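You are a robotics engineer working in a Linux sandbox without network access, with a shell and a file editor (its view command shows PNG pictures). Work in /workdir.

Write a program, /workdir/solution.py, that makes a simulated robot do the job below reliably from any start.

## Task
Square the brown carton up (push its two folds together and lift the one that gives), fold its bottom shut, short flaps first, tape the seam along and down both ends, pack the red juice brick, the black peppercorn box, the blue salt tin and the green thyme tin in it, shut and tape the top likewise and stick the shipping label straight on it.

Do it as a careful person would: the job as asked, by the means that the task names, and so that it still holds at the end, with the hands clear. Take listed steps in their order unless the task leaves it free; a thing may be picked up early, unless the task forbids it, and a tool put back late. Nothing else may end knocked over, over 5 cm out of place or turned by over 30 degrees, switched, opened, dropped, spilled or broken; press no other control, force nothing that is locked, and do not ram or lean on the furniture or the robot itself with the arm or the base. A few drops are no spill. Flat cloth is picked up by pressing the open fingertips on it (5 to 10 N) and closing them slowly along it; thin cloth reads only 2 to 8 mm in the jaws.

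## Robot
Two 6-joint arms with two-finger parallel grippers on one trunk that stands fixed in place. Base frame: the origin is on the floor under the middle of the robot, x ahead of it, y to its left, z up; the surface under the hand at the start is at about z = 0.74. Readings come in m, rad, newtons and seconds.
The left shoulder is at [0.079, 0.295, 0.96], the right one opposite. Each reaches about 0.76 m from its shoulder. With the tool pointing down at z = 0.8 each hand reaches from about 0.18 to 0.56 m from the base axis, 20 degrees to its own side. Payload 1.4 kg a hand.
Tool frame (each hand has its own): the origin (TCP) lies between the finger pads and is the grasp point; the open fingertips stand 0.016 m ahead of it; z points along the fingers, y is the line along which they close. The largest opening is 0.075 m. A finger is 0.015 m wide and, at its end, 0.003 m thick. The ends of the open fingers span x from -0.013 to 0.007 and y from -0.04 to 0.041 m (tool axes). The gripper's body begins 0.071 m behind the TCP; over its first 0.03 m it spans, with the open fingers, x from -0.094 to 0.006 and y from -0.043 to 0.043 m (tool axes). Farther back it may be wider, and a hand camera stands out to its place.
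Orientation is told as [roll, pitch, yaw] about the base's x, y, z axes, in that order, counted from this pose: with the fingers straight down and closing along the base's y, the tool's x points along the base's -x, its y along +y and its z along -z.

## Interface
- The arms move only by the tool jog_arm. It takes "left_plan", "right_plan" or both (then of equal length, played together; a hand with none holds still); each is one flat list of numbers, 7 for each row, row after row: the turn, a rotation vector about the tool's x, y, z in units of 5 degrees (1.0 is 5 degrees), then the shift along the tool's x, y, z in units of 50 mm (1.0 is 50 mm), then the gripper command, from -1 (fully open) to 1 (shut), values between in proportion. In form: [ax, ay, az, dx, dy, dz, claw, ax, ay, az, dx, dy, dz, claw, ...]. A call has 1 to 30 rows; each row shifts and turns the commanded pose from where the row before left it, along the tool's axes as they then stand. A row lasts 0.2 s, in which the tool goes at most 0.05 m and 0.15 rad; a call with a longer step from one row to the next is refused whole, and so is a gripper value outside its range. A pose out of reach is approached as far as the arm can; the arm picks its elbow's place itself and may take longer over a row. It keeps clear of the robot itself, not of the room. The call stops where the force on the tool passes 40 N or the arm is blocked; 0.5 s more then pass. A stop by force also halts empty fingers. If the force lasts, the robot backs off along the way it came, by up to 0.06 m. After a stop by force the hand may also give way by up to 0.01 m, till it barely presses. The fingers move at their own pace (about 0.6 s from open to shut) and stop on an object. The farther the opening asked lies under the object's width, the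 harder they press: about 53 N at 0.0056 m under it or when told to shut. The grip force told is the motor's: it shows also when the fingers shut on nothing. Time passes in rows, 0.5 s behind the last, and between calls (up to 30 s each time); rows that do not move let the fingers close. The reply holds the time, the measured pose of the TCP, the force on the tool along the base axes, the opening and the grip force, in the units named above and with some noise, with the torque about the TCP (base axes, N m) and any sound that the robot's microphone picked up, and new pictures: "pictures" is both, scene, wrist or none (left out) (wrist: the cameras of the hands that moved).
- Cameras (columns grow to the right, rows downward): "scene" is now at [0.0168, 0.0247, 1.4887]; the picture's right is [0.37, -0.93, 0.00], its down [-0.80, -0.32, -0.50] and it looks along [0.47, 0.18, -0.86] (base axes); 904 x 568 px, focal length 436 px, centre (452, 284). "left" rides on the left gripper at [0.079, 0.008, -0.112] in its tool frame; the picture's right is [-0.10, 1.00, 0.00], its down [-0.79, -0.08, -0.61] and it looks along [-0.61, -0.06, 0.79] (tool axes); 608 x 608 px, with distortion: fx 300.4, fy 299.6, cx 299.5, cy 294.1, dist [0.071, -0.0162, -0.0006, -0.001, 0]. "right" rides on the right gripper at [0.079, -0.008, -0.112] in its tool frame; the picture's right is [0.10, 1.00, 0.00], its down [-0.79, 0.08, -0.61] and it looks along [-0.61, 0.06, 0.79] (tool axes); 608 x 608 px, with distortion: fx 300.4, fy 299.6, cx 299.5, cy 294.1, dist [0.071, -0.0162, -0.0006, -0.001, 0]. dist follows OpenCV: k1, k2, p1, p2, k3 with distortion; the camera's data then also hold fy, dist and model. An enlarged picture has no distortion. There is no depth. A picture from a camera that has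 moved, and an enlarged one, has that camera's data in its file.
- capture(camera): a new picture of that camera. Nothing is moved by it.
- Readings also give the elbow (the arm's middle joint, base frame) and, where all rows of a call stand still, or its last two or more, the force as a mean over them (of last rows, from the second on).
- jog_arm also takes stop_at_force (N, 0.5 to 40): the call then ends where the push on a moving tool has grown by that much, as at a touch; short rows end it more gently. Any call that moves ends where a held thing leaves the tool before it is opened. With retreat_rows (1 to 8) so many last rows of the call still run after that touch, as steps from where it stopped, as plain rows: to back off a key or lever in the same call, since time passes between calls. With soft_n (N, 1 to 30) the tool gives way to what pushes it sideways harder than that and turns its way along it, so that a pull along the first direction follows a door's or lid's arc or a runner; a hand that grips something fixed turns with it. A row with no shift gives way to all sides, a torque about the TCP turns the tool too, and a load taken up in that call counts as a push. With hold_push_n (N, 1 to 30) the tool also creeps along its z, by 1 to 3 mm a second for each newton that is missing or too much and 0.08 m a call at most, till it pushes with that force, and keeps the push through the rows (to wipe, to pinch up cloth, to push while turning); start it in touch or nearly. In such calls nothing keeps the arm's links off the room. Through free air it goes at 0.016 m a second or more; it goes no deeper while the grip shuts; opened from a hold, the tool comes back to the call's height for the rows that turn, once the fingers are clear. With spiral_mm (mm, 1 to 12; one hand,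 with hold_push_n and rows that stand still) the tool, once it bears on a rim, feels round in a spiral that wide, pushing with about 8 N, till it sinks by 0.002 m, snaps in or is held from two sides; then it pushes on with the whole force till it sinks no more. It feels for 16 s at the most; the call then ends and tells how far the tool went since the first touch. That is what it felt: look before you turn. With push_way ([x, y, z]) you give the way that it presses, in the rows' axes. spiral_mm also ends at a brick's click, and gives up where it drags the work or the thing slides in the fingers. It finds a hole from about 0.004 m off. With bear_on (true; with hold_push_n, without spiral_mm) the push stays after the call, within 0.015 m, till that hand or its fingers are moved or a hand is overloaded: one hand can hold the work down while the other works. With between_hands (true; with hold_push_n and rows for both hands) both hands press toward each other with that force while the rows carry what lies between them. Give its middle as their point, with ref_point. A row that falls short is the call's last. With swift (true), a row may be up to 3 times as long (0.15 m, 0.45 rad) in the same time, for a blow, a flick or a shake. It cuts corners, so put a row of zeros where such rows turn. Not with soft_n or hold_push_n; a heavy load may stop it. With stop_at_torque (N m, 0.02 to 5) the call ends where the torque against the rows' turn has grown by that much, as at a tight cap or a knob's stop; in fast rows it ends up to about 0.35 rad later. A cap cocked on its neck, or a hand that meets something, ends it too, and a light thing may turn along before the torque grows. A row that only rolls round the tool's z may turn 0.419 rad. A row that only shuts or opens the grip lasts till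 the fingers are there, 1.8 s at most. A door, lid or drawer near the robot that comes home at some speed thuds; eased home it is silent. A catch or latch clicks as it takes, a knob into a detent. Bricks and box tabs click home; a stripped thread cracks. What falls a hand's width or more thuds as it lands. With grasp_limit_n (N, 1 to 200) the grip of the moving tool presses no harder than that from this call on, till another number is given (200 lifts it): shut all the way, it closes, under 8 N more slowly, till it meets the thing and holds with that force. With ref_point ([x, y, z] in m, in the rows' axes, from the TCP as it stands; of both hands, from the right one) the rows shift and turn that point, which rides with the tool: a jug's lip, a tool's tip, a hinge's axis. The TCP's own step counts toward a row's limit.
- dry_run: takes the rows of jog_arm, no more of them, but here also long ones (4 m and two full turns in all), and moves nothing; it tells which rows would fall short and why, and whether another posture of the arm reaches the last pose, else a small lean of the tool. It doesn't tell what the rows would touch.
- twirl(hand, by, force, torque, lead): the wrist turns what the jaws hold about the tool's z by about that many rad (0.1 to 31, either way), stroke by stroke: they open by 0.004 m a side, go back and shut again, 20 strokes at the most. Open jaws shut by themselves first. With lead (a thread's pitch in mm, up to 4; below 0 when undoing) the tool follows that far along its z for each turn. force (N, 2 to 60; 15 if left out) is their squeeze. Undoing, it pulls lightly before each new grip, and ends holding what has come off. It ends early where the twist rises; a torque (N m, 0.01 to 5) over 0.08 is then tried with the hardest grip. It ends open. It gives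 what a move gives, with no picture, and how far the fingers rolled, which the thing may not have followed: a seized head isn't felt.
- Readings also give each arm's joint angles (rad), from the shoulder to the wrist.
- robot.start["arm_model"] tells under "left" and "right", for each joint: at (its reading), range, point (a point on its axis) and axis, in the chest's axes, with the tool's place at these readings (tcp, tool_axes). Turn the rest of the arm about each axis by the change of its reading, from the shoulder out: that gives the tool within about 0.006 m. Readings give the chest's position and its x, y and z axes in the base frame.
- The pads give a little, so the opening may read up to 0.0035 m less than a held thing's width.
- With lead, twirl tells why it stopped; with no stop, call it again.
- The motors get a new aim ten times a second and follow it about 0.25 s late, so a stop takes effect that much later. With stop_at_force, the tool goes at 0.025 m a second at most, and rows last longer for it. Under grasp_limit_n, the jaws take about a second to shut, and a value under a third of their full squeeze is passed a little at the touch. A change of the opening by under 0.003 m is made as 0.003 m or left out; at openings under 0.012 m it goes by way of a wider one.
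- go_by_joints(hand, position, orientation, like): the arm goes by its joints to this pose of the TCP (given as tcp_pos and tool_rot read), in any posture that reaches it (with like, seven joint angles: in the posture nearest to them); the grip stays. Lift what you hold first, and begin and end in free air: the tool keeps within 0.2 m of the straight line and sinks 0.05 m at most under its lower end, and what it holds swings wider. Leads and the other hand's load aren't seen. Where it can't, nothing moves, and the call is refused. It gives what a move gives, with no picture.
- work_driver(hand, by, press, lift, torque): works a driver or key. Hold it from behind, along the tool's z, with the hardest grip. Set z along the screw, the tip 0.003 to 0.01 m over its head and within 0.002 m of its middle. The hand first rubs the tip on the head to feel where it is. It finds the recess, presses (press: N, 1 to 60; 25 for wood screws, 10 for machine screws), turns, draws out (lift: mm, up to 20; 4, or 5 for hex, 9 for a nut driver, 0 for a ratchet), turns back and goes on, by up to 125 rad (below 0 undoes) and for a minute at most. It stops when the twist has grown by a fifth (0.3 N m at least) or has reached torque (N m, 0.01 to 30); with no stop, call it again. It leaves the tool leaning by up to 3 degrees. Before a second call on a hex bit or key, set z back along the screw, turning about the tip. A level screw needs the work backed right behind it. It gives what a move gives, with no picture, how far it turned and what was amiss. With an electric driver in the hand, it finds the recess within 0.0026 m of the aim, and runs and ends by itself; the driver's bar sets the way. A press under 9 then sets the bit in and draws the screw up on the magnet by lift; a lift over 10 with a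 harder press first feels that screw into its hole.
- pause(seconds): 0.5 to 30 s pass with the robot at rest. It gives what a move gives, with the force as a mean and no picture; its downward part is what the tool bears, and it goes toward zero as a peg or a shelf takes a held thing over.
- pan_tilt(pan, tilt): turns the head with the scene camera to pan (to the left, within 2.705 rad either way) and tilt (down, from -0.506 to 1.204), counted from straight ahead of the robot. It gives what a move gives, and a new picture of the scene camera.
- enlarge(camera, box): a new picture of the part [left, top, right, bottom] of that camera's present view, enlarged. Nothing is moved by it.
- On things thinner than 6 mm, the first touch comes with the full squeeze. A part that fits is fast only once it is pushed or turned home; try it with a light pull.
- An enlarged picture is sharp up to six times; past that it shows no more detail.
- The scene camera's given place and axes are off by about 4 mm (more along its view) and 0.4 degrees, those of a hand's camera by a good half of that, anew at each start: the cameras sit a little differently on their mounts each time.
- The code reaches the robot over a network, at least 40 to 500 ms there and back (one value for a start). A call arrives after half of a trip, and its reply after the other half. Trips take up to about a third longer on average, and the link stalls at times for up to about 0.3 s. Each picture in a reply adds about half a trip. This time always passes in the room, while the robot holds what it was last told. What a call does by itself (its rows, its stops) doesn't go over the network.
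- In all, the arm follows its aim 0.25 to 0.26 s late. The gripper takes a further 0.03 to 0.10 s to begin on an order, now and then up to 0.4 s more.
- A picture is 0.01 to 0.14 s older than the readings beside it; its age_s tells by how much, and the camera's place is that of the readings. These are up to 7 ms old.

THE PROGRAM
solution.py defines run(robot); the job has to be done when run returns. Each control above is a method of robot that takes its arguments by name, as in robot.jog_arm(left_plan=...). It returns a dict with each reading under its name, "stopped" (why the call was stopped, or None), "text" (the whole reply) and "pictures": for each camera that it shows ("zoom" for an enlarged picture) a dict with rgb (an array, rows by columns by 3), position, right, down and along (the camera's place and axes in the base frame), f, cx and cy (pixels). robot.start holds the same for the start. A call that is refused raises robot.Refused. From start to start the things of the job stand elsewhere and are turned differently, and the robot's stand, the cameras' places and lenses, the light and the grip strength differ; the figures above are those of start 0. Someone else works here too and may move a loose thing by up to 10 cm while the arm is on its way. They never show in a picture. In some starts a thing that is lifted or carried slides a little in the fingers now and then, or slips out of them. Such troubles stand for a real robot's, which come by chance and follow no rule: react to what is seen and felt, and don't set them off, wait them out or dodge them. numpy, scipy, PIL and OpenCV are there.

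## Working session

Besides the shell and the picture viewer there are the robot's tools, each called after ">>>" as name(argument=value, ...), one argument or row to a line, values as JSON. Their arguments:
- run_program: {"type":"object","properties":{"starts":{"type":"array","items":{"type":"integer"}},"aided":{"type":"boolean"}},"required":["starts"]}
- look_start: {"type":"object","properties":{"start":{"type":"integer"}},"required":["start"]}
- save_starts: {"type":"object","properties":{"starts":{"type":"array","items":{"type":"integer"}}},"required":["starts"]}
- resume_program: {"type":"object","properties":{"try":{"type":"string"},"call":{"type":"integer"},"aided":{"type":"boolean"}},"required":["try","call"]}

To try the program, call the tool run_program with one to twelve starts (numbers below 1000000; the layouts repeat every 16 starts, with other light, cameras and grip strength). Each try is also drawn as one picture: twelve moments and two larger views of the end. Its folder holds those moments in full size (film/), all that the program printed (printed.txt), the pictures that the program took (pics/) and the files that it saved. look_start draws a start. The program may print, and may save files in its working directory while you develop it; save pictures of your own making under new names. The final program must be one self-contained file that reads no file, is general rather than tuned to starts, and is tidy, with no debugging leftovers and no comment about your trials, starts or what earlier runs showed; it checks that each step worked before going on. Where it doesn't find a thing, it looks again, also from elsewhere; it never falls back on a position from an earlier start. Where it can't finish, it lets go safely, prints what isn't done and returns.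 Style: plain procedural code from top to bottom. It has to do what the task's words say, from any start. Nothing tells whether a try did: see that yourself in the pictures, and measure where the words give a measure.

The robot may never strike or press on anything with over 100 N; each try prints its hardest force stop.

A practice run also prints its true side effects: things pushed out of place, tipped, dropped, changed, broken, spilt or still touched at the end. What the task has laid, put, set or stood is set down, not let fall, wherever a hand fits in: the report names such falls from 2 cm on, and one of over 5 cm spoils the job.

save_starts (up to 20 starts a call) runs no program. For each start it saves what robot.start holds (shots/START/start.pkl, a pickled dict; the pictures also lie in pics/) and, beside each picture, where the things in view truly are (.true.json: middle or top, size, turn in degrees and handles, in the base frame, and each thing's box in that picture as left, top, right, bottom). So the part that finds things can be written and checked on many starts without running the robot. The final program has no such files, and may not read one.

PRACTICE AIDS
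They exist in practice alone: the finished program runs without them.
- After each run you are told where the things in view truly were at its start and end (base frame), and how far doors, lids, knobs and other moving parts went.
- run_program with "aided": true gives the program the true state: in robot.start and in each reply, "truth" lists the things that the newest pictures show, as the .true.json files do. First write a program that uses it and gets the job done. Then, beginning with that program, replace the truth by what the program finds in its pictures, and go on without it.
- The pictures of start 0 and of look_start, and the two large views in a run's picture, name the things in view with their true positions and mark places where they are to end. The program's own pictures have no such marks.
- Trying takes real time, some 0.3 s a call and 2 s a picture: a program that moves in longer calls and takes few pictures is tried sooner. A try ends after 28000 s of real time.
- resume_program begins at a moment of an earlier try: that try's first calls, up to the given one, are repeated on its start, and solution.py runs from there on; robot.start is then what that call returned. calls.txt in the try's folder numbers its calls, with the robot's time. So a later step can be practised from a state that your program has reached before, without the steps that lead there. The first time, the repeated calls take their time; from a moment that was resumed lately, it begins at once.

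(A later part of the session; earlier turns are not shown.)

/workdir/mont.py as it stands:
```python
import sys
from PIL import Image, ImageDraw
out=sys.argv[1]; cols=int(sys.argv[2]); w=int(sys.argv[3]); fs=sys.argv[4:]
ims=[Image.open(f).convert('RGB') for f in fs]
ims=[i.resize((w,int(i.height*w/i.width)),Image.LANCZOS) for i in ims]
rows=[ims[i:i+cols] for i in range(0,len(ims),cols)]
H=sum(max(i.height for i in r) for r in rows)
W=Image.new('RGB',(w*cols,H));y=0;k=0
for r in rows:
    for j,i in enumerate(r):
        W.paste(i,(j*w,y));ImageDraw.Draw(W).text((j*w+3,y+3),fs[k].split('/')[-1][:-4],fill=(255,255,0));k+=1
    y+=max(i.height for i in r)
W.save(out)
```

View /workdir/m.png

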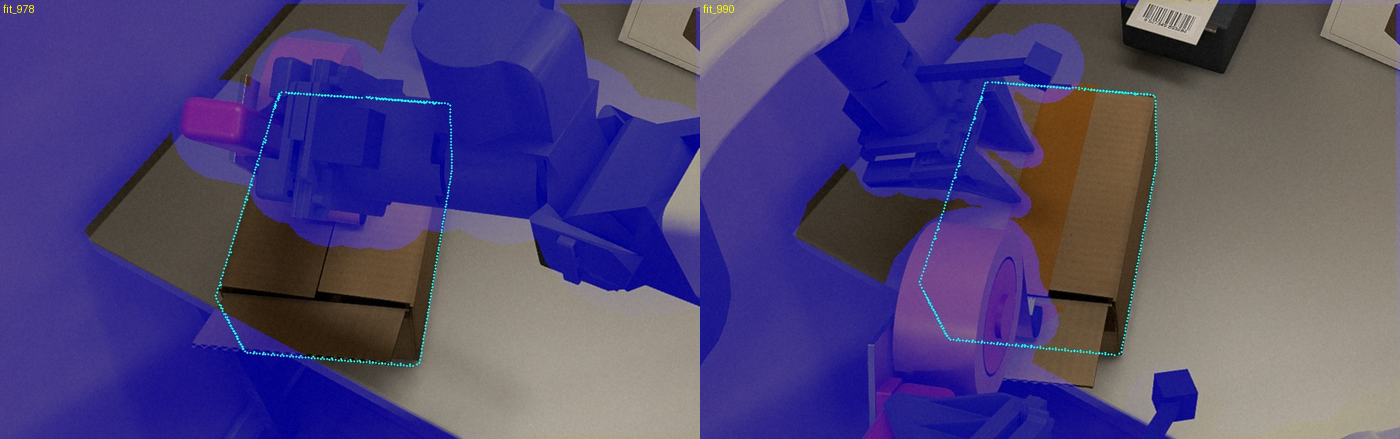

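```bash
cd /workdir && grep -v chose runs/118_start98/log.txt | awk '/BEGIN folding the top/{f=1} /BEGIN taping the top/{f=0} f' | grep -v "^#" | cut -c1-190 | grep -E "==|TROUBLE|STEP|shares|BEGIN|   T  " | head -60; cat src/f_fold.py
```

```text
BEGIN folding the top 784 1392
STEP placed_step 784 1392
TROUBLE the flap is not in the hand
  shares [0.81 0.81]
  == measured 0.81 front wall err [-0.  1. -0.] K [ 0.434 -0.043  0.795] long axis 159.6 skew 87.2 [[90, 90, 90, 90], [-40, 48, -2, -1]]
   T  ([0.457, 0.03, 0.795], -20.0, 90) 
STEP placed_step 795 1410
  shares [0.86 0.65]
  == measured 0.86 front wall err [-1.  1. -0.] K [ 0.435 -0.042  0.795] long axis 159.5 skew 87.6 [[90, 90, 90, 90], [-40, 48, -2, 48]]
   T  ([0.459, 0.03, 0.795], -20.0, 90) 
STEP placed_step 812 1438
  shares [0.82 0.52]
  == measured 0.82 front wall err [-2.  0. -0.] K [ 0.434 -0.043  0.795] long axis 158.4 skew 87.5 [[90, 90, 90, 90], [44, 87, -2, 87]]
   T  ([0.461, 0.029, 0.795], -22.0, 90) 
STEP placed_step 851 1503
  shares [0.87 0.87]
  == measured 0.87 front wall err [-2.  0. -0.] K [ 0.435 -0.038  0.795] long axis 149.7 skew 87.5 [[90, 90, 90, 90], [52, 87, 36, 87]]
   T  ([0.472, 0.03, 0.795], -30.0, 90) btf:36
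STEP placed_step 883 1556
STEP <lambda> 883 1556
  shares [0.89 0.89]
  == measured 0.89 front wall err [-2.  1. -0.] K [ 0.45  -0.045  0.795] long axis 161.3 skew 87.6 [[90, 90, 90, 90], [51, 87, 36, 87]]
   T  ([0.474, 0.028, 0.795], -19.0, 90) btf:36
  shares [0.8  0.81]
  == measured 0.80 front wall err [-2.  1. -0.] K [ 0.45  -0.036  0.795] long axis 156.1 skew 87.5 [[90, 90, 90, 90], [51, 87, 46, 87]]
   T  ([0.48, 0.035, 0.795], -24.0, 90) btf:46
# ---- carrying the carton by a flap
def upper_end(K): return int(K[2, 2] > 0)
def carton_path(K, goal):
    """The carton's frames on its way between two places, lifted only if it is to be tipped, and a rating of the room that it has."""
    shape = S['skew'], S['flaps']
    tipped = norm(K[2, :3] - goal[2, :3]) > 0.5; swung = [shifted(goal, sway * goal[:3, 1]) for sway in (-0.04, 0.04) if tipped and abs(goal[2, 2]) > 0.7]
    path = [K] + [shifted(resting(between(K, goal, t), *shape), (0.02 if tipped else 0.002) * Z) for t in np.linspace(0, 1, 7)] + [goal]
    return path, min([clearance(panels(T, *shape)) for T in path[2::2] + swung] + [inside(at(goal, CORNERS * V(0.065, 0.04, 0.03)))]) / 0.02
def landing(goal):
    """This frame for the carton, or one beside it that is wholly on the table if the carton is tipped on its way there."""
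    tipped = norm(S['K'][2, :3] - goal[2, :3]) > 0.5
    return shifted(goal, tipped * max(0.005 - inside(at(goal, CORNERS * V(LENGTH, WIDTH, HEIGHT) / 2)), 0) * S['at']['table'][:3, 0])
def carry_ways(goal, end):
    """The best pinch of each hand on each flap of one end, for the carton's way to this frame."""
    K = S['K']; skew, flaps = S['skew'], S['flaps']; goal = landing(goal); boards = panels(np.eye(4), skew, flaps); path, room = carton_path(K, goal)
    frames = np.array([K] + path + [goal]); moving = stages([(T, skew, flaps) for T in frames])
    for k in range(4 + 4 * end, 8 + 4 * end):
        F, half = boards[k]
        def way(*how):
            T = pinch(half[0], *how); back = shifted(T, -0.05 * T[:3, 2])
            return F @ np.array([back] + [T] * len(path) + [back])
        options = ways(way, (1, -1), (45, 60, 30, 75, 15, 90, 0, 105, -15), (0, 0.025, 0.05), (1, -1))
        for hand in HANDS:
            poses, rating = pick(hand, frames, options, 0.012, width=0.03, skip=['arm'], carton=moving[:k] + moving[k + 1:])
            yield poses, min(room, rating) - 0.1 * (flaps[end, k % 4] > -20 * D) - 0.3 * (flaps[end, k % 4] > 15 * D) - 5 * (flaps[end, k % 4] > 56 * D) - 0.4 * S['missed'].count(k), hand, k
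def move_carton(goal, end):
    """Pinch a flap of one end, and carry the carton to this frame."""
    (near, grip, *way, down, off), _, hand, flap = best(max(carry_ways(goal, end), key=lambda w: w[1]))[0]
    P('  move', hand, np.round(goal[:3, 3], 3), round(heading(goal[:3, 0]) / D), round(_, 2))  # dev
    S['missed'].append(flap); pinch_flap(hand, near, grip); S['missed'] = []; go(hand, *way); feel_flap(hand); go(hand, down, speed=0.05); servo(hand, down, limit=5); jaws(hand, 0.03)
    loc(np.eye(4), 'down')  # dev
    set_carton(landing(goal), S['skew'], S['flaps']); go(hand, off, speed=0.06)
def bring(goal, slack=1):
    """Bring the standing carton into this frame, unless it is there within so many times the usual."""
    def there(k=1): return S['K'][2, 2] * goal[2, 2] > 0.7 and norm((S['K'] - goal)[:3, 3]) < 0.02 * k and norm((S['K'] - goal)[:3, 0]) < 7 * D * k
    if not there(slack): persist(lambda: move_carton(goal, upper_end(goal)), lambda: measure(4, 6) and there(), 4)
def work(step, done, strict=False):
    """Do a step on the standing carton, which is first brought back to its spot if it has drifted far, or if a try has failed."""
    tries = iter(((2, 0), (0.6, -0.7), (1, -0.7), (1, -0.7)))
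    def placed_step():
        slack, least = next(tries)
        if S['flaps'][upper_end(S['K'])].min() < 56 * D: attempt(bring, S['spot'], slack)
        S['least'] = least; step()
    persist(placed_step, done, 4, strict)
def standing(x, y, turn, end):
    """The frame of the carton standing with this end up."""
    return resting(frame(rz(turn) @ rx(np.pi * (1 - end)), V(x, y, 1)), S['skew'], S['flaps'])
# ---- folding the flaps of the upper end
def hinge(K, i, way=1):
    """The frame at the middle of an upper flap's hinge: z up, and x inward, or outward for the other way."""
    T, half = panels(K, S['skew'])[i]
    return frame(rz(heading(-way * T[:3, 2])), T[:3, 3] + half[1] * Z)
def on_flap(angle, pitch, roll, camera, side, r, width):
    """The pose, in a hinge's frame, in which the outer finger's pad bears on the flap at this angle; the fingers lean inward by pitch, along the hinge by roll."""
    R = ry(-pitch * D) @ rx(roll * D) @ aim_axes(0, 0, camera * D)
    return frame(R, r * V(np.sin(angle), 0, np.cos(angle)) + BOARD / 2 * V(-np.cos(angle), 0, np.sin(angle)) + side * Y + np.sign(R[0, 1]) * R[:, 1] * width / 2)
def sweep(hand, K, i, states, width, r, pitches, rolls, sides, other=None, away=V(-0.04, 0, 0.07), sense=1, room=0.008):
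    """The best way for this hand's outer pad to follow an upper flap through these states of the flaps, and its rating."""
    angles = np.array([sense * f[upper_end(K), i] for f in states]); angles[0] -= 9 * D
    def way(pitch, roll, side, camera):
        T = [on_flap(a, p, roll, camera, side, r, width) for a, p in zip(angles, np.interp(angles, angles[[0, -1]], pitch))]
        return [shifted(T[0], V(-0.03, 0, 0.015))] + T + [shifted(T[-1], away)]
    moving = stages([(K, S['skew'], f) for f in [states[0], *states, states[-1]]])
    return pick(hand, hinge(K, i, sense), ways(way, pitches, rolls, sides, (90, -90)), room, width=width, touch=['carton'], tips=12, skip=['arm'] * (other is None), carton=moving,
                other=None if other is None else ik(OTHER[hand], other)[0])
def sides(K, flaps): return sorted(flaps, key=lambda i: -hinge(K, i)[1, 3])
def states(flaps, end, which, *rows): return [turned(flaps, end, dict(zip(which, np.array(row) * D))) for row in rows]
def follow(K, jobs, steps, hold=None, sense=1):
    """Let each hand lead its flap through these states, harder while it lags; a job is the flap, the way, the jaws' opening and the force."""
    end = upper_end(K)
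    for k, f in enumerate(steps):
        inward = {hand: hinge(K, i, sense)[:3, :3] @ V(np.cos(f[end, i]), 0, -sense * np.sin(f[end, i])) for hand, (i, *_) in jobs.items()}; more = dict.fromkeys(jobs, 0)
        for _ in range(4):
            aims = {}
            for hand, (i, W, width, force) in jobs.items():
                F = inward[hand] * (min(force, 1 + 2 * k) + more[hand]); aims[hand] = bear(hand, W[k + 1], F, -np.sign(W[k + 1][:3, 1] @ inward[hand]) * Y * width / 2)
                if hold is not None: aims[OTHER[hand]] = bear(OTHER[hand], hold, -F * V(1, 1, 0) - 7 * Z)
            play(aims, 0.07)
            loc(K, 'fold')  # dev
            lags = {hand: dot(W[k + 1][:3, 3] - tip(hand), inward[hand]) for hand, (_, W, *_) in jobs.items()}
            if max(lags.values()) < 0.012: break
            more = {hand: more[hand] + 3 * (lags[hand] > 0.012) for hand in jobs}
        if max(lags.values()) > 0.02: raise Failed('a flap is stuck')
def long_flaps(end, degrees): return some_flaps(end, (0, 2), degrees)
def ends(K): return sorted((1, 3), key=lambda i: hinge(K, i)[0, 3])
ROLLS = (0, 15, -15, 30, -30, 45, -45)
# How a pinched short flap goes on under the outer finger from half shut: its angle, the fingers' pitch and their opening.
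PRESSES = [[(angle, -54 + (last + 54) * part, width) for angle, part, width in ((64, 0.33, 0.018), (76, 0.67, 0.028), (88, 1, 0.035))] for last in (0, -15, -30)]
def crease_way(hand, K, flaps, i, other=None):
    """The best way for this hand to pinch an upper flap and turn it halfway in, and then to press a short flap down or to leave a long one."""
    end = upper_end(K); short = i % 2; first = [(a, -a, 0) for a in np.linspace(min(flaps[end, i] / D, 45), 54 if short else 58, 5 + 3 * (flaps[end, i] < -20 * D))]
    endings = PRESSES if short else [[(last, -last, 0)] for last in (74, 70, 66, 62)]
    def clear_of(T): return shifted(T, 0.042 * unit(unit(T[:3, 3] * V(1, 0, 1)) - T[:3, 2] / 2))
    def way(roll, side, camera, k):
        T = [on_flap(angle * D, pitch, roll, camera, side, 0.056, width) for angle, pitch, width in first + endings[k]]
        return [clear_of(T[0])] + T + [shifted(T[-1], V(-0.02, 0, 0.075)) if short else clear_of(T[-1])]
    moving = stages([(K, S['skew'], turned(flaps, end, {i: angle * D})) for angle, *_ in [first[0], *first, *endings[0], [42 if short else 66]]])
    rolls, sides = (ROLLS + (60, -60), (0, 0.02, -0.02, 0.04, -0.04)) if short else ((70, -70, 65, -65, 60, -60, 50, -50, 40, -40), (0.088, -0.088, 0.078, -0.078))
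    poses, prices, which = ways(way, rolls, sides, (90, -90), range(len(endings))); options = poses, prices + (not short) * 0.0012 * (np.arange(len(poses)) % 4), which
    return pick(hand, hinge(K, i), options, 0.012, width=0.035 if short else 0.01, touch=['carton'], tips=12, skip=['arm'] * (other is None), other=other, carton=moving)
def pinch_flap(hand, near, grip, width=0.04): travel(hand, near, width); go(hand, grip, speed=0.06); servo(hand, grip, limit=4); grab_flap(hand)
def turn_flap(hand, i, way, lever):
    """Turn a pinched upper flap along this way, pressing the carton on the table so far inward of the hinge."""
    for T in way:
        point = at(inv(T), at(hinge(S['K'], i), lever, 0, 0)); force = min(7, 0.16 / np.abs(give(hand, ik(hand, T)[0], Z, point)).max())
        if attempt(push, hand, T, -force * Z, point=point): push(hand, T, -0.6 * force * Z, point=point)
        feel_flap(hand)
        loc(S['K'], 'turn')  # dev
def press_down(hand, T, forces, **kw):
    """Press the fingertips down to this pose, harder while they stay above it."""
    for force in forces:
        push(hand, T, -force * Z, **kw)
        loc(S['K'], 'press')  # dev
        if tip(hand)[2] - T[2, 3] < 0.007: return
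def set_flaps(angles): set_carton(S['K'], S['skew'], turned(S['flaps'], upper_end(S['K']), {i: a * D for i, a in angles.items()}))
def crease(i):
    """Fold a short upper flap in with one hand, and let it spring back to about half shut."""
    way, _, hand = best(max([(*crease_way(hand, S['K'], S['flaps'], i), hand) for hand in HANDS], key=lambda w: w[1]))[0]
    pinch_flap(hand, *way[:2]); turn_flap(hand, i, way[2:-4], 0.04)
    for T, (_, _, width) in zip(way[-4:-1], PRESSES[0]): press_down(hand, T, (5, 8, 11), widths={hand: width})
    play({hand: bear(hand, way[-2:-5:-1])}, 0.08); go(hand, way[-1]); set_flaps({i: 45})
def pressing_way(K, i, r, steps, L):
    """The right hand's way over a long flap, onto it at r from its hinge, down with it and off it, through five states of the flaps and clear of these poses of the left hand."""
    angle = steps[0][upper_end(K), i]; on, flat = r * V(np.sin(angle), 0, np.cos(angle)) + 0.002 * Z, V(r, 0, 0.002)
    def way(side, lean, toward, camera): return [tool(lean, toward, camera, p + side * Y) for p in (on + 0.035 * Z, on, flat, flat, V(r - 0.02, 0, 0.07))]
    options = ways(way, (0, 0.025, -0.025, 0.05, -0.05), (8, 18, 28), range(0, 360, 45), (0, 90, -90, 180)); options[1].reshape(5, 3, 8, 4)[:, 2, :, 3] += 0.005
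    return pick('right', hinge(K, i), options, 0.012, width=0, touch=['carton'], other=ik('left', L)[0], carton=stages([(K, S['skew'], f) for f in steps]))
def long_flap_ways(K, flaps, i, other=None):
    """The left hand's way to turn a long flap halfway in, and the right hand's ways to press it flat and, before that, to hold the opposite one down if it is folded."""
    end = upper_end(K); k = (i + 2) % 4; now, opposite = flaps[end, [i, k]] / D
    L, rating = crease_way('left', K, turned(flaps, end, {k: 80 * D} if opposite > 20 else {}), i, other); yield L, rating
    last = np.arccos(unit(at(inv(hinge(K, i)), L[-2][:3, 3]) * V(1, 0, 1))[2]) / D
    yield pressing_way(K, i, 0.056, states(flaps, end, [i], [last], [last], [90], [90], [44]), L[-2:])
    if opposite > 20: yield pressing_way(K, k, 0.046, states(flaps, end, (i, k), (now, opposite), (now, opposite), (now, 90), (last, 90), (last, 60)), L[1:-1:2])
def press_on(R, force):
    travel('right', R[0], 0); servo('right', between(R[0], R[1], 0.6)); push('right', R[1], -force * Z)
def press_off(R): play({'right': bear('right', R[[1, -1]], np.outer((-2, 0), Z))}, 0.06)
def fold_long_flap(i, L, R, opposite=None, leave=None):
    """Turn a long flap halfway in with the left hand; let the right hand leave the flaps that it holds, and press this one flat."""
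    lever = 0.02 if S['flaps'][upper_end(S['K']), i] < -20 * D else 0.05; pinch_flap('left', *L[:2])
    if opposite is not None: press_on(opposite, 1); push('right', between(*opposite[1:3], 0.6), -5 * Z); press_down('right', opposite[2], (9, 12))
    turn_flap('left', i, L[2:-2], lever); set_flaps({i: 58})
    if leave is not None: go('right', leave)
    turn_flap('left', i, L[-2:-1], lever); set_flaps({i: 66})
    if opposite is not None: press_off(opposite)
    press_on(R, 6)
    loc(S['K'], 'both')  # dev
    push('left', L[-2], 0 * Z); jaws('left', 0.014); go('left', L[-1]); press_down('right', R[2], (13, 17, 21)); press_off(R); set_flaps({i: 44, 1: 87, 3: 87})
def locking_ways(K, flaps):
    """The right hand's way down with the far short flap, the left hand's with the near one, and the ways with the left long flap."""
    end = upper_end(K); near, far = ends(K); long = sides(K, (0, 2))[0]; a, b = flaps[end, [near, far]] / D
    steps = states(flaps, end, (near, far), (a, b), (65, b + 3), (80, b + 10), (92, 68), (92, 82), (92, 92))
    way = np.sign(hinge(K, far)[:3, 1] @ hinge(K, long)[:3, 0]); later = states(steps[-1], end, [long], [20], [40], [60])
    R, rating = sweep('right', K, far, steps + later, 0.075, 0.067, [(p, 0) for p in (0, -15)], -way * V(20, 25, 15), way * V(0.034, 0.028), away=0.1 * Z, room=0.004); yield R, rating, steps
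    yield sweep('left', K, near, steps, 0.03, 0.05, [(p, p) for p in (45, 55, 35)], ROLLS, way * V(0.012, 0.022), R[4:7])
    yield from long_flap_ways(K, steps[-1], long, ik('right', R[-2:])[0])
def lock_short_flaps():
    """Hold both short flaps down with the right hand's open fingers, and fold the left long flap over them."""
    K = S['K']; near, far = ends(K); (R, _, steps), (L, _), (turn, _), (press, _) = best(*locking_ways(K, S['flaps']))
    travel('right', R[0], 0.075); travel('left', L[0], 0.03); servo('right', R[1])
    follow(K, {'left': (near, L, 0.03, 5), 'right': (far, R, 0.075, 3)}, steps)
    push('right', R[-2], -4 * Z); go('left', L[-1]); set_carton(K, S['skew'], steps[-1])
    loc(K, 'held')  # dev
    fold_long_flap(sides(K, (0, 2))[0], turn, press, leave=R[-1])
def folded(i, least=30):
    end = upper_end(S['K'])
    return measure(3, some_flaps(end, [i], 12)) and S['flaps'][end, i] > least * D
def shut_long_flaps():
    """Fold each long flap that still stands too steep to be caught for taping."""
    for i in sides(S['K'], (0, 2)):
        if S['flaps'][upper_end(S['K']), i] < 36 * D: work(lambda: fold_long_flap(i, *[way for way, _ in best(*long_flap_ways(S['K'], S['flaps'], i))]), lambda: folded(i, 36))
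def shut_end():
    """Fold the upper end shut, short flaps first."""
    end = upper_end(S['K']); left = sides(S['K'], (0, 2))[0]
    for i in ends(S['K']): work(lambda: crease(i), lambda: folded(i))
    mark('creased%d' % end)  # dev
    work(lock_short_flaps, lambda: folded(left) and S['flaps'][end, [1, 3]].min() > 75 * D)
    mark('locked%d' % end)  # dev
    shut_long_flaps()
# ---- turning the carton over
def clasp(side, way, along):
    """A pose in the carton's frame with the open fingertips on a long wall; the fingers slant a little toward a heading in that wall."""
    z = V(np.cos(way * D), 0, np.sin(way * D)) * np.sin(14 * D) - side * np.cos(14 * D) * Y
    return frame(axes(z, side * Y), V(along, side * (WIDTH / 2 + BOARD + 0.001), 0.01))
def tipping_ways(K, spot):
    """The carton's way from this frame to this place, and on over its far end; and each hand's best clasp for that, of which the left one need not turn along."""
    ahead = np.sign(K[0, 0]); square = frame(rz(heading(spot[:3, 0]) - heading(ahead * K[:3, 0])) @ K[:3, :3], V(*spot[:2, 3], K[2, 3]))
    path, room = carton_path(square, resting(square @ frame(ry(-ahead * 90 * D), 0 * Z), S['skew'], S['flaps'])); yield path[-1], room
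    for hand, side in zip(HANDS, np.sign(K[1, 1]) * V(1, -1)):
        def way(toward, turns, off):
            T = clasp(side, toward, -0.03 * ahead); W = [frame((G if turns else square)[:3, :3] @ T[:3, :3], at(G, T[:3, 3])) for G in path]
            return [frame(W[0][:3, :3], at(K, T[:3, 3] + side * back * Y)) for back in (off, 0)] + W + [shifted(W[-1], side * off * square[:3, 1])]
        rated = [pick(hand, np.eye(4), ways(way, range(0, 360, 10), [turns], [off]), 0.012, width=0.04, skip=['arm', 'carton']) for turns, off in ((True, 0.03), (False, 0.02))[:1 + (hand == 'left')]]
        yield rated[0] if rated[0][1] > rated[-1][1] - 0.8 else (rated[-1][0], rated[-1][1] - 0.8)
def shove_carton(K, spot):
    """Push the carton along the table, to where both hands can get at its long walls."""
    choices = [(axis, far, 2 * axis, hand) for far in (0.03, 0.05, 0.07, 0.09) for axis in (*K[:3, :2].T, *-K[:3, :2].T) for hand in HANDS]
    def rate(how):
        G = shifted(K, how[0] * how[1]); yield clearance(panels(G, S['skew'], S['flaps'])) / 0.02
        yield from (rating + 0.8 for _, rating in tipping_ways(G, spot))
        yield shoving_way('carton', *how)[1]
    shove('carton', *search(rate, choices, [3 * how[1] for how in choices])[0]); measure(1, 6)
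def tip_over():
    """Take the carton between both hands by its long walls, and lay it on its far end."""
    places = list(itertools.product(np.arange(0.34, 0.52, 0.03), (0, 0.02, -0.02), V(0, 3, -3, 6, -6) * D))
    def rate(T): return (rating for _, rating in tipping_ways(S['K'], T))
    for shoves in range(3):
        spot, rating = make_room(rate, [place(*p) for p in places], [norm(V(x - 0.43, y)) + abs(t) / 2 for x, y, t in places])
        if rating > -0.5 or shoves == 2: break
        shove_carton(S['K'], place(0.37, 0, 0))
    (goal, _), (L, _), (R, _) = best(*tipping_ways(S['K'], spot))
    P('  tip', np.round(spot[:2, 3], 3), rating)  # dev
    def hold(k, force, speed=0.08):
        F = force * unit((L[k] - R[k])[:3, 3]); play({'left': bear('left', L[k], -F), 'right': bear('right', R[k], F)}, speed)
        loc(np.eye(4), k)  # dev
    travel('left', L[0], 0 if np.allclose(L[0][:3, :3], L[-1][:3, :3]) else 0.04); travel('right', R[0], 0.04)
    for hand, W in zip(HANDS, (L, R)): servo(hand, between(W[0], W[1], 0.5))
    hold(1, 5, 0.03); hold(2, 6, 0.04); hold(2, 9)
    if abs(norm(tip('left') - tip('right')) - WIDTH - 2 * BOARD) > 0.015: raise Failed('the carton is not between the hands')
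    for k in range(3, len(L) - 1): hold(k, 9)
    hold(-2, 0, 0.03); play({'left': bear('left', L[-1]), 'right': bear('right', R[-1])}, 0.06)
    set_carton(goal, S['skew'], S['flaps'])
```

```bash
cd /workdir && sed -n '/^def set_carton/,/^def attempt/p' src/d_square.py | head -90; ls runs/118_start98/ | grep -E "fit_(7[6-9]|8[0-9])"; grep -v chose runs/118_start98/log.txt | awk '/BEGIN folding the top/{f=1} f' | head -24 | cut -c1-200
```

```text
def set_carton(K, skew, flaps):
    S.update(K=K, skew=skew, flaps=np.array(flaps, float)); S['things']['carton'] = panels(*carton_state())
def stages(states):
    """The carton's boards, each with a frame for every one of these states."""
    return [(np.array([b[0] for b in same]), same[0][1]) for same in zip(*[panels(*state) for state in states])]
def resting(K, skew, flaps):
    """The carton's frame, moved up or down till its lowest corner is on the table."""
    return shifted(K, (TABLE - min(at(T, CORNERS * half)[:, 2].min() for T, half in panels(K, skew, flaps))) * Z)
def sheet():
    """The frame of the lying carton's front wall."""
    K = S['K']
    return place(*at(K, V(np.cos(S['skew']), -np.sin(S['skew']), 0) * WIDTH / 2)[:2], heading(K[:3, 2]))
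def fit_carton(pic, K, skew, flaps, give_skew, give_flaps, reaches=(48, 32, 16, 8, 5)):
    """The carton's state near this one that best fits the picture, and the share of its outline that does."""
    def state(x):
        a, T = skew + x[3], slid(K, x)
        if abs(K[2, 1]) > 0.7: T[2, 3] = TABLE + BOARD + np.sin(a) * WIDTH / 2
        return T, a, flaps + x[4:].reshape(2, 4)
    give_skew = 0.5 if S['taped'].any() else give_skew
    spread = np.r_[0.02, 0.02, 10 * D, give_skew * D, np.where(S['taped'][:, None], 0.01, give_flaps * np.ones((2, 4))).ravel() * D]
    fits = [fit_outline([pic], 'brown', lambda x: solids(panels(*state(x))), V(0, 0, 0, s * give_skew * D, *[0] * 8), spread, reaches, part=0.6) for s in (0, -1, 1)[:1 + 2 * (give_skew > 2)]]
    x, share = max(fits, key=lambda f: f[1]); x[4:] *= (spread[4:] > 3.5 * D) | (np.abs(x[4:]) > 6 * D)
    return state(x), share
RIM = np.array([(x, 1, 0, 1, 0, 0) for x in np.linspace(-0.9, 0.9, 20)] + [(x, y, 0, 0, 1, 0) for x in (-1, 1) for y in np.linspace(-0.5, 0.9, 7)])
def rim_shows(pic, boards, k):
    """How well the free rim of one board lies on steps in brightness, where the other boards don't hide it."""
    T, half = boards[k]; P = at(T, RIM[:, :3] * half); uv = pixel(pic, P); normal = unit(pixel(pic, P + 0.001 * RIM[:, 3:] @ T[:3, :3].T) - uv)[:, ::-1] * (1, -1)
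    rays = P[:, None] + unit(pic['T'][:3, 3] - P)[:, None] * np.arange(0.005, 0.2, 0.004)[:, None]
    free = np.min([box_gap(b, rays).min(1) for b in boards[:k] + boards[k + 1:]], 0) > 0.0005
    (_, one, clear), (_, two, _) = [edges(pic, tone(pic, 'bright'), uv, way * normal, 8) for way in (1, -1)]
    return np.mean(free * clear * (np.minimum(np.maximum(one, two) / 0.3, 1) - 0.4))
def short_flaps(pic, K, skew, flaps):
    """The flaps with the upper short ones put right, as these hardly show in the outline: the near one by its rim, and folded ones by the long flaps on them."""
    end = upper_end(K); near = ends(K)[0]; long = flaps[end, [0, 2]].max() / D
    angle = max(V(-56, -50, -44, -4, 0, 4, 40, 46, 52) * D, key=lambda a: rim_shows(pic, panels(K, skew, turned(flaps, end, {near: a})), 4 + 4 * end + near))
    if long < 20 and abs(angle - flaps[end, near]) > 25 * D: flaps = turned(flaps, end, {near: angle})
    return turned(flaps, end, {i: np.interp(long, (4, 8, 30, 45, 90), (48, 62, 82, 87, 90)) * D for i in (1, 3) if flaps[end, i] > 25 * D})
def carton_picture(K, half):
    """A close-up of the carton, with what else looks brown hidden: the floor, the walls, the tape roll and the red brick."""
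    pic = close_up(K[:3, 3], half); behind = solids([(S['at']['table'] @ offset(0, -0.2, 0), TOP[1] + 0.2 * Y), S['things']['leaflet'][0]])
    pic['hidden'] |= 1 - paint(pic, behind) | paint(pic, [body for name in ('gun', 'red juice brick') for body in solids(S['things'].get(name, [])[:1])])
    return pic
def carton_shows(guesses, skew, flaps):
    """Fit the carton's place, its skew and its flaps to a close-up, these within about so many degrees of one of the guesses; gives whether it fits."""
    pic = carton_picture(S['K'], 0.22)
    fits = [fit_carton(pic, *guess, skew, flaps) for guess in guesses]; state, share = fits[np.argmax([f[1] - 0.01 * k for k, f in enumerate(fits)])]
    P('  shares', np.round([f[1] for f in fits], 2))  # dev
    wide = carton_picture(S['K'], 0.4) if share < 0.7 else None
    for K, *shape in guesses if share < 0.7 else []:
        bodies = solids(panels(np.eye(4), *shape))
        K = max((refine([wide], 'brown', bodies, slid(K, x), 0.035) for x in itertools.product(V(0, -0.07, 0.07), V(0, -0.07, 0.07), V(0, -25, 25) * D)), key=lambda f: f[1])[0]
        pic = carton_picture(K, 0.22); state, share = max((state, share), fit_carton(pic, K, *shape, skew, flaps), key=lambda f: f[1])
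    for i in (0, 2, 1, 3) * 2:
        K, a, f = state; end = int(K[2, 2] > 0.7 or S['taped'][0])
        if share > 0.78 or S['taped'][end]: break
        fits = [fit_carton(pic, K, a, turned(f, end, {i: angle * D}), 1, 4, (10, 5)) for angle in range(-60, 91 if i % 2 else 46, 15)]
        state, share = max([(state, share), *[fit for fit in fits if fit[1] > share + 0.02]], key=lambda fit: fit[1] + 0.3 * rim_shows(pic, panels(*fit[0]), 4 + 4 * end + i))
    if share > 0.55: set_carton(*state[:2], short_flaps(pic, *state) if abs(state[0][2, 2]) > 0.7 else state[2])
    report('measured %.2f' % share, pic)  # dev
    return share > 0.55
def measure(skew=1, flaps=1):
    """Look at the carton, also with the head turned if need be, and then at the loose things."""
    park(); guesses = [carton_state()] + S.pop('before', [])
    for turn in (0, 0.35, -0.35):
        if turn: turn_head(heading(S['K'][:3, 3]) + turn, 1.1)
        if carton_shows(guesses, skew + 10 * abs(turn), flaps + 20 * abs(turn)): break
    else: raise Failed('the carton cannot be made out')
    if turn: turn_head(S['pan'])
    watch()
    return True
def let_go():
    """Take the force off the empty hands, open them a little, and draw them back the way that has most room."""
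    hands = [hand for hand in HANDS if S['held'][hand] is None]
    for hand in S['adrift']: attempt(settle, hand, joints(hand))
    for hand in hands: attempt(play, {hand: [joints(hand)]}, 0.1, {hand: max(S['width'][hand], min(opening(hand) + 0.012, 0.075))}, grasp_limit_n=200)
    for hand in hands:
        T = pose(hand)
        if gap(hand, joints(hand), skip=['arm']) > 0.04: continue
        options = ways(lambda back, up: [shifted(T, d * unit(up * Z - back * T[:3, 2])) for d in (0.03, 0.06)], (1, 0.3), (0, 0.5, 1))
        way, rating = pick(hand, np.eye(4), options, 0.005)
        if rating > -100: attempt(go, hand, *way)
    for hand in HANDS:
        if S['taken'][hand]: attempt(put_back, hand)
def attempt(step, *arguments, **named):
fit_760_green.jpg
fit_762_green.jpg
fit_783.jpg
fit_794.jpg
fit_811.jpg
fit_850.jpg
fit_882.jpg
fit_896.jpg
BEGIN folding the top 784 1392
STEP placed_step 784 1392
#785 t=1398.1 r p=[ 0.3973 -0.0209  0.9137] F=[-0.8  0.9 -0. ] o=0.0395
#786 t=1399.6 r p=[0.3763 0.0005 0.8777] F=[-0.  -1.   1.3] o=0.0395
#787 t=1400.5 r p=[0.3748 0.0009 0.8797] F=[ 0.2 -1.7  2.3] o=0.0395
#788 t=1401.4 r p=[0.3755 0.0017 0.8851] F=[ 0.  -1.5  2.1] o=0.0395
#789 t=1402.7 r p=[0.3756 0.0017 0.8852] F=[-0.1 -1.7  2.1] o=0.0000
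TROUBLE the flap is not in the hand
#790 t=1404.2 l p=[0.2691 0.3666 1.1797] F=[ 0.1 -0.1 -0.1] o=0.0314
#791 t=1405.6 r p=[0.3752 0.0017 0.8822] F=[-0.2 -1.1  0.8] o=0.0120
#792 t=1406.9 r p=[ 0.3797 -0.0275  0.9238] F=[ 0.7 -2.3  2.6] o=0.0120
#793 t=1410.3 r p=[ 0.3138 -0.3732  1.134 ] F=[-0.7  0.2  0.2] o=0.0120
  shares [0.81 0.81]
  == measured 0.81 front wall err [-0.  1. -0.] K [ 0.434 -0.043  0.795] long axis 159.6 skew 87.2 [[90, 90, 90, 90], [-40, 48, -2, -1]]
   T  ([0.457, 0.03, 0.795], -20.0, 90) 
STEP placed_step 795 1410
#796 t=1414.7 r p=[ 0.5352 -0.0904  0.9413] F=[-1.1  0.1 -0. ] o=0.0400
#797 t=1416.2 r p=[ 0.5361 -0.0841  0.8932] F=[-1.  -0.2  1.7] o=0.0400
#798 t=1417.2 r p=[ 0.536  -0.0814  0.9003] F=[-0.9  0.1  1.5] o=0.0400
#799 t=1418.1 r p=[ 0.5359 -0.0805  0.9014] F=[-0.7  0.1  1. ] o=0.0400
#800 t=1419.2 r p=[ 0.535  -0.0799  0.9012] F=[-0.6  0.   1. ] o=0.0025
#801 t=1421.0 r p=[ 0.5206 -0.0765  0.898 ] F=[ 1.2 -0.3 -7.1] o=0.0025
   T turn ([0.457, 0.03, 0.795], -20.0, 90) bbf:90 fbf:90 ftf:-42 ltf:-49 rbf:90 rtf:12 rw:88
       l [ 0.297 -0.326  0.385] [-0.1  0.1 -0. ] r [-0.093  0.001  0.103] [-1.2 -0.2 -7.1]
```

```bash
cd /workdir && cat src/b_see.py
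```

```text
# ---- pictures
CYLINDER = np.array([level(a * D) + z * Z for a in range(0, 360, 20) for z in (-1, 1)])
HUES = {'white': V(0, 0, 0.2), 'bright': V(0.4, 0.4, 0.2), 'grey': V(-0.9, 0, 1.2), 'red': V(0.18, -0.24, 0), 'green': V(-0.16, 0.38, -0.32), 'blue': V(-0.36, 0, 0.28), 'tape': V(1.05, -0.95, 0)}
def solids(boxes, form=CORNERS): return [(T, form * half) for T, half in boxes]
def camera_frame(p): return frame(Rotation.from_matrix(np.column_stack([p['right'], p['down'], p['along']])).as_matrix(), p['position'])
def picture(p):
    """A picture freed of distortion, with its camera's frame and matrix."""
    M = np.array([[p['f'], 0, p['cx']], [0, p.get('fy', p['f']), p['cy']], [0, 0, 1]]); rgb = np.asarray(p['rgb'], np.uint8)
    if 'dist' in p: rgb = cv2.undistort(rgb, M, np.array(p['dist'], float))
    return {'rgb': rgb.astype(np.float32), 'T': camera_frame(p), 'M': M, 'hidden': np.zeros(rgb.shape[:2], np.uint8)}
def pixel(pic, P, T=None):
    p = at(inv(pic['T'] if T is None else T), P) @ pic['M'].T
    return p[..., :2] / np.maximum(p[..., 2:], 1e-3)
def sample(image, uv, border=0):
    uv = np.asarray(np.clip(uv, -1e4, 1e4), np.float32); flat = uv.reshape(len(uv), -1, 2)
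    return cv2.remap(image, flat[..., 0], flat[..., 1], cv2.INTER_LINEAR, borderValue=border).reshape(uv.shape[:-1] + image.shape[2:])
def paint(pic, bodies):
    """The mask of what these convex bodies cover."""
    mask = np.zeros(pic['hidden'].shape, np.uint8)
    for T, points in bodies:
        P = at(T, points); P = P[at(inv(pic['T']), P)[:, 2] > 0.01]
        if len(P): cv2.fillConvexPoly(mask, cv2.convexHull(np.clip(pixel(pic, P) * 8, -1e5, 1e5).astype(np.int32)), 1, shift=3)
    return mask
def hide(pic, P, r):
    """Mark what these balls hide."""
    for c, radius in zip(at(inv(pic['T']), P), r):
        if c[2] < 0.3 * norm(c) or norm(c) < 1.05 * radius: continue
        rim = (c + CYLINDER[::2, :2] @ axes(c, Y)[:, :2].T * radius / np.sqrt(1 - radius ** 2 / dot(c, c))) @ pic['M'].T
        if rim[:, 2].min() > 0.002: cv2.fillConvexPoly(pic['hidden'], (rim[:, :2] / rim[:, 2:]).astype(np.int32), 1)
def view(camera, p):
    """A picture with its camera's corrected place, and what the robot itself hides in it."""
    pic = picture(p); pic['told'] = pic['T']
    if camera == 'scene': pic['T'] = pic['T'] @ nudge(S['head'])
    else:
        pic['q'] = joints(camera); pic['T'] = pose(camera) @ inv(reading(camera)) @ pic['T'] @ nudge(S['fix'][camera][18:])
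        pic['hidden'][max(0, int(p['cy'] + 0.42 * p['f'])):] = 1
    for hand in HANDS:
        P, r = balls(hand, joints(hand), opening(hand)); n = 2 * len(FINGER) if hand == camera else None
        hide(pic, P[:n], r[:n] + (0.003 if hand == camera else 0.008))
        if hand != camera: hide(pic, BASE[hand] + np.outer((-0.04, 0.02, 0.08), Z), [0.055] * 3)
    for T, half in S['things']['plate']: pic['hidden'] |= paint(pic, [(T, GRID * (half + 0.004) + z * half * Z) for z in (-1, 1)])
    pic['hidden'][:5] = pic['hidden'][-5:] = pic['hidden'][:, :5] = pic['hidden'][:, -5:] = 1
    return pic
def look(camera): return view(camera, call('capture', camera=camera)['pictures'][camera])
def turn_head(pan, tilt=1.0):
    pic = view('scene', call('pan_tilt', pan=pan, tilt=tilt)['pictures']['scene']); S['eye'] = {k: pic[k] for k in ('T', 'M')}
    return pic
def close_up(point, half):
    """A picture from the head, enlarged to this many metres round the point."""
    size = V(*S['size']); r = half * S['eye']['M'][0, 0] / norm(point - S['eye']['T'][:3, 3])
    if (np.abs(pixel(S['eye'], point) - size / 2) + r > size / 2).any(): turn_head(heading(point))
    r = size * min(r / size[1], 0.5)
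    u = np.clip(pixel(S['eye'], point), r, size - r)
    return view('scene', call('enlarge', camera='scene', box=[int(a) for a in np.r_[u - r, u + r]])['pictures']['zoom'])
def tone(pic, name):
    """How strongly each pixel shows this colour; the print on the items is filled in."""
    if name not in pic:
        c = cv2.GaussianBlur(pic['rgb'], (0, 0), 0.8) + 10; size = int(0.006 * pic['M'][0, 0] / (pic['T'][2, 3] - TABLE)) * 2 + 1
        image = np.float32(-0.2 * np.log(c.max(-1)) if name == 'black' else c @ V(1, 0, -1) / c.sum(-1) if name == 'brown' else np.log(c) @ HUES[name])
        pic[name] = image if name in ('brown', 'white', 'bright', 'grey', 'tape') else cv2.morphologyEx(image, cv2.MORPH_CLOSE, cv2.getStructuringElement(cv2.MORPH_ELLIPSE, (size, size)))
    return pic[name]
def outline(pic, bodies, step=4):
    """Points on the bodies' common outline: whose they are, where on it, the outward direction in the picture, and their pixels."""
    whose, local, normal, uv = [], [], [], []
    for k, (T, points) in enumerate(bodies):
        c = pixel(pic, at(T, points)); ring = cv2.convexHull(c.astype(np.float32), returnPoints=False)[:, 0]
        for i, j in zip(ring, np.roll(ring, -1)):
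            n = min(int(norm(c[j] - c[i]) / step + 0.5), 150)
            if not n: continue
            p = points[i] + (points[j] - points[i]) * ((np.arange(n) + 0.5) / n)[:, None]
            whose += [k] * n; local.append(p); uv.append(pixel(pic, at(T, p))); normal += [unit((c[j] - c[i])[::-1] * (1, -1))] * n
    if not whose: return np.zeros(0, int), np.zeros((0, 3)), np.zeros((0, 2)), np.zeros((0, 2))
    whose, local, normal, uv = np.array(whose), np.vstack(local), np.array(normal), np.vstack(uv)
    mask = paint(pic, bodies); rim = cv2.findContours(cv2.morphologyEx(mask, cv2.MORPH_CLOSE, np.ones((7, 7))), cv2.RETR_EXTERNAL, cv2.CHAIN_APPROX_SIMPLE)[0]
    mask = cv2.drawContours(mask, rim, -1, 1, cv2.FILLED).astype(np.float32)
    free = (sample(mask, uv + 2 * normal) + sample(mask, uv + 6 * normal) < 0.3) & (sample(mask, uv - 4 * normal) > 0.5)
    return whose[free], local[free], normal[free], uv[free]
def edges(pic, image, uv, normal, reach):
    """Where, along each normal, the image steps down; by how much; and whether that line is in plain view."""
    w = max(2, reach // 4); t = np.arange(-reach - w, reach + w + 1.0)
    lines = uv[:, None] + t[:, None] * normal[:, None]
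    run = np.cumsum(sample(image, lines), 1)
    fall = (2 * run[:, w:-w] - run[:, :-2 * w] - run[:, 2 * w:]) / w
    i = (fall * np.exp(-0.3 * (t[w:-w] / reach) ** 2))[:, 1:-1].argmax(1) + 1; k = np.arange(len(uv))
    a, b, c = fall[k, i - 1], fall[k, i], fall[k, i + 1]
    off = t[w + i] + 0.5 + np.clip(0.5 * (a - c) / np.minimum(a - 2 * b + c, -1e-6), -1, 1)
    return off, b, sample(pic['hidden'].astype(np.float32), lines, 1).max(1) < 0.5
def solve(misfit, x, spread, scale, times=3):
    """Robust least squares with a pull toward zero; spread is each unknown's likely size."""
    for _ in range(times):
        r = misfit(x); J = np.column_stack([misfit(x + 1e-3 * s * e) - r for s, e in zip(spread, np.eye(len(x)))]) / 1e-3
        w = 1 / (1 + (r / scale) ** 2) ** 2 / scale ** 2
        x = x - spread * np.linalg.solve(J.T @ (J * w[:, None]) + np.eye(len(x)), J.T @ (w * r) + x / spread)
    return x
def fit_outline(pics, colour, shape, x, spread, reaches, camera=lambda x, pic: pic['T'], part=0.85):
    """Fit the unknowns x so that the outline of the bodies shape(x) lies on the edges of this colour; gives the share of it that does."""
    for reach in reaches:
        seen, strength, bodies, count, whole = [], [], shape(x), 0, 0
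        for pic in pics:
            moved = dict(pic, T=camera(x, pic)); whose, local, normal, uv = outline(moved, bodies)
            if not len(uv): continue
            off, fall, clear = edges(pic, tone(pic, colour), uv, normal, reach); ok = clear & (fall > 0.03); count += clear.sum(); whole = max(whole, len(uv))
            seen.append((pic, whose[ok], local[ok], normal[ok], dot(uv[ok], normal[ok]) + off[ok])); strength += list(np.minimum(fall[ok] / 0.07, 1))
        if count < 12: return x, 0
        def misfit(x):
            T = np.array([b[0] for b in shape(x)])
            return np.concatenate([dot(pixel(pic, (T[k, :3, :3] @ p[..., None])[..., 0] + T[k, :3, 3], camera(x, pic)), n) - goal for pic, k, p, n, goal in seen])
        x = solve(misfit, x, spread, reach / 2.5)
    return x, dot(np.abs(misfit(x)) < reach / 2, strength) / max(count, part * whole)
def slid(T, x):
    """A frame turned about the upright through its origin by x[2], and shifted by x[0] and x[1]."""
    return frame(rz(x[2]) @ T[:3, :3], T[:3, 3] + V(x[0], x[1], 0))
def scan(pics, colour, plates, spots, turns, margin):
    """The few frames, at these spots and turns, in which this colour best steps down across the rims of these plates."""
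    rim = GRID[np.abs(GRID).max(1) > 0.99]; rim = np.vstack([rim, rim * np.where(np.abs(rim) < 1, 0.6, 1)])
    inner, outer = [np.vstack([at(T, rim * np.maximum(half + m, half / 4)) for T, half in plates]) for m in (-margin, margin)]
    score, seen = np.zeros((2, len(turns), len(spots)))
    for pic in pics:
        image = np.where(pic['hidden'], np.nan, cv2.GaussianBlur(tone(pic, colour), (0, 0), 1.5)).astype(np.float32)
        for k, turn in enumerate(turns):
            a, b = [sample(image, pixel(pic, spots[:, None] + P @ rz(turn).T), np.nan) for P in (inner, outer)]
            score[k] += np.nan_to_num(np.clip(a - b, -0.05, 0.3)).sum(1); seen[k] += np.isfinite(a - b).sum(1)
    best = []; score /= np.sqrt(seen + 1)
    for _ in range(3):
        k, i = np.unravel_index(score.argmax(), score.shape); best.append(frame(rz(turns[k]), spots[i])); score[:, norm(spots - spots[i]) < 5 * margin] = -1
    return best
def refine(pics, colour, bodies, T, slack, part=0.85):
    """The frame near T in which the outline of these bodies fits the pictures, and the share of it that does."""
    pixels = max(pic['M'][0, 0] / norm(pic['T'][:3, 3] - T[:3, 3]) for pic in pics); size = max(norm(at(B, points)).max() for B, points in bodies)
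    x, share = fit_outline(pics, colour, lambda x: [(slid(T, x) @ B, points) for B, points in bodies], np.zeros(3), V(slack, slack, slack / size) * 2, np.geomspace(max(slack * pixels, 6), max(0.004 * pixels, 4), 4).astype(int), part=part)
    return slid(T, x), share
def spread_over(T, half, step):
    """Points that cover this level rectangle."""
    return at(T, np.array(list(itertools.product(np.arange(-half[0], half[0], step), np.arange(-half[1], half[1], step), [0]))))
```

```bash
cd /workdir && python mont.py m.png 2 760 runs/118_start98/fit_783.jpg runs/118_start98/fit_794.jpg runs/118_start98/fit_811.jpg runs/118_start98/fit_882.jpg; grep -v chose runs/118_start98/log.txt | awk '/BEGIN packing/{f=1} /BEGIN folding the top/{f=0} f' | grep -E "==|TROUBLE" | cut -c1-200; grep -n "def some_flaps" -A6 src/d_square.py
```

```text
  == measured 0.82 front wall err [-1.  1. -0.] K [ 0.434 -0.045  0.795] long axis 159.9 skew 87.5 [[90, 90, 90, 90], [-41, 2, -1, 2]]
  == measured 0.86 front wall err [-0.  1. -0.] K [ 0.433 -0.045  0.795] long axis 159.8 skew 87.2 [[90, 90, 90, 90], [-41, -51, -1, 2]]
  == measured 0.86 front wall err [-0.  1. -0.] K [ 0.433 -0.045  0.795] long axis 159.8 skew 87.1 [[90, 90, 90, 90], [-41, -51, -1, 2]]
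  == measured 0.86 front wall err [-1.  0. -0.] K [ 0.433 -0.043  0.795] long axis 159.7 skew 87.1 [[90, 90, 90, 90], [-41, 48, -1, 2]]
  == measured 0.80 front wall err [ 0.  0. -0.] K [ 0.434 -0.043  0.795] long axis 159.6 skew 87.1 [[90, 90, 90, 90], [-41, -50, -1, 2]]
  == measured 0.80 front wall err [-0.  1. -0.] K [ 0.434 -0.043  0.795] long axis 159.6 skew 87.2 [[90, 90, 90, 90], [-40, 48, -2, -1]]
267:def some_flaps(end, which, degrees): return turned(np.ones((2, 4)), end, {i: degrees if i in which else 3 for i in range(4)})
268-def square_up():
269-    measure(); persist(open_carton, squared, 4); S['busy'] = []
```

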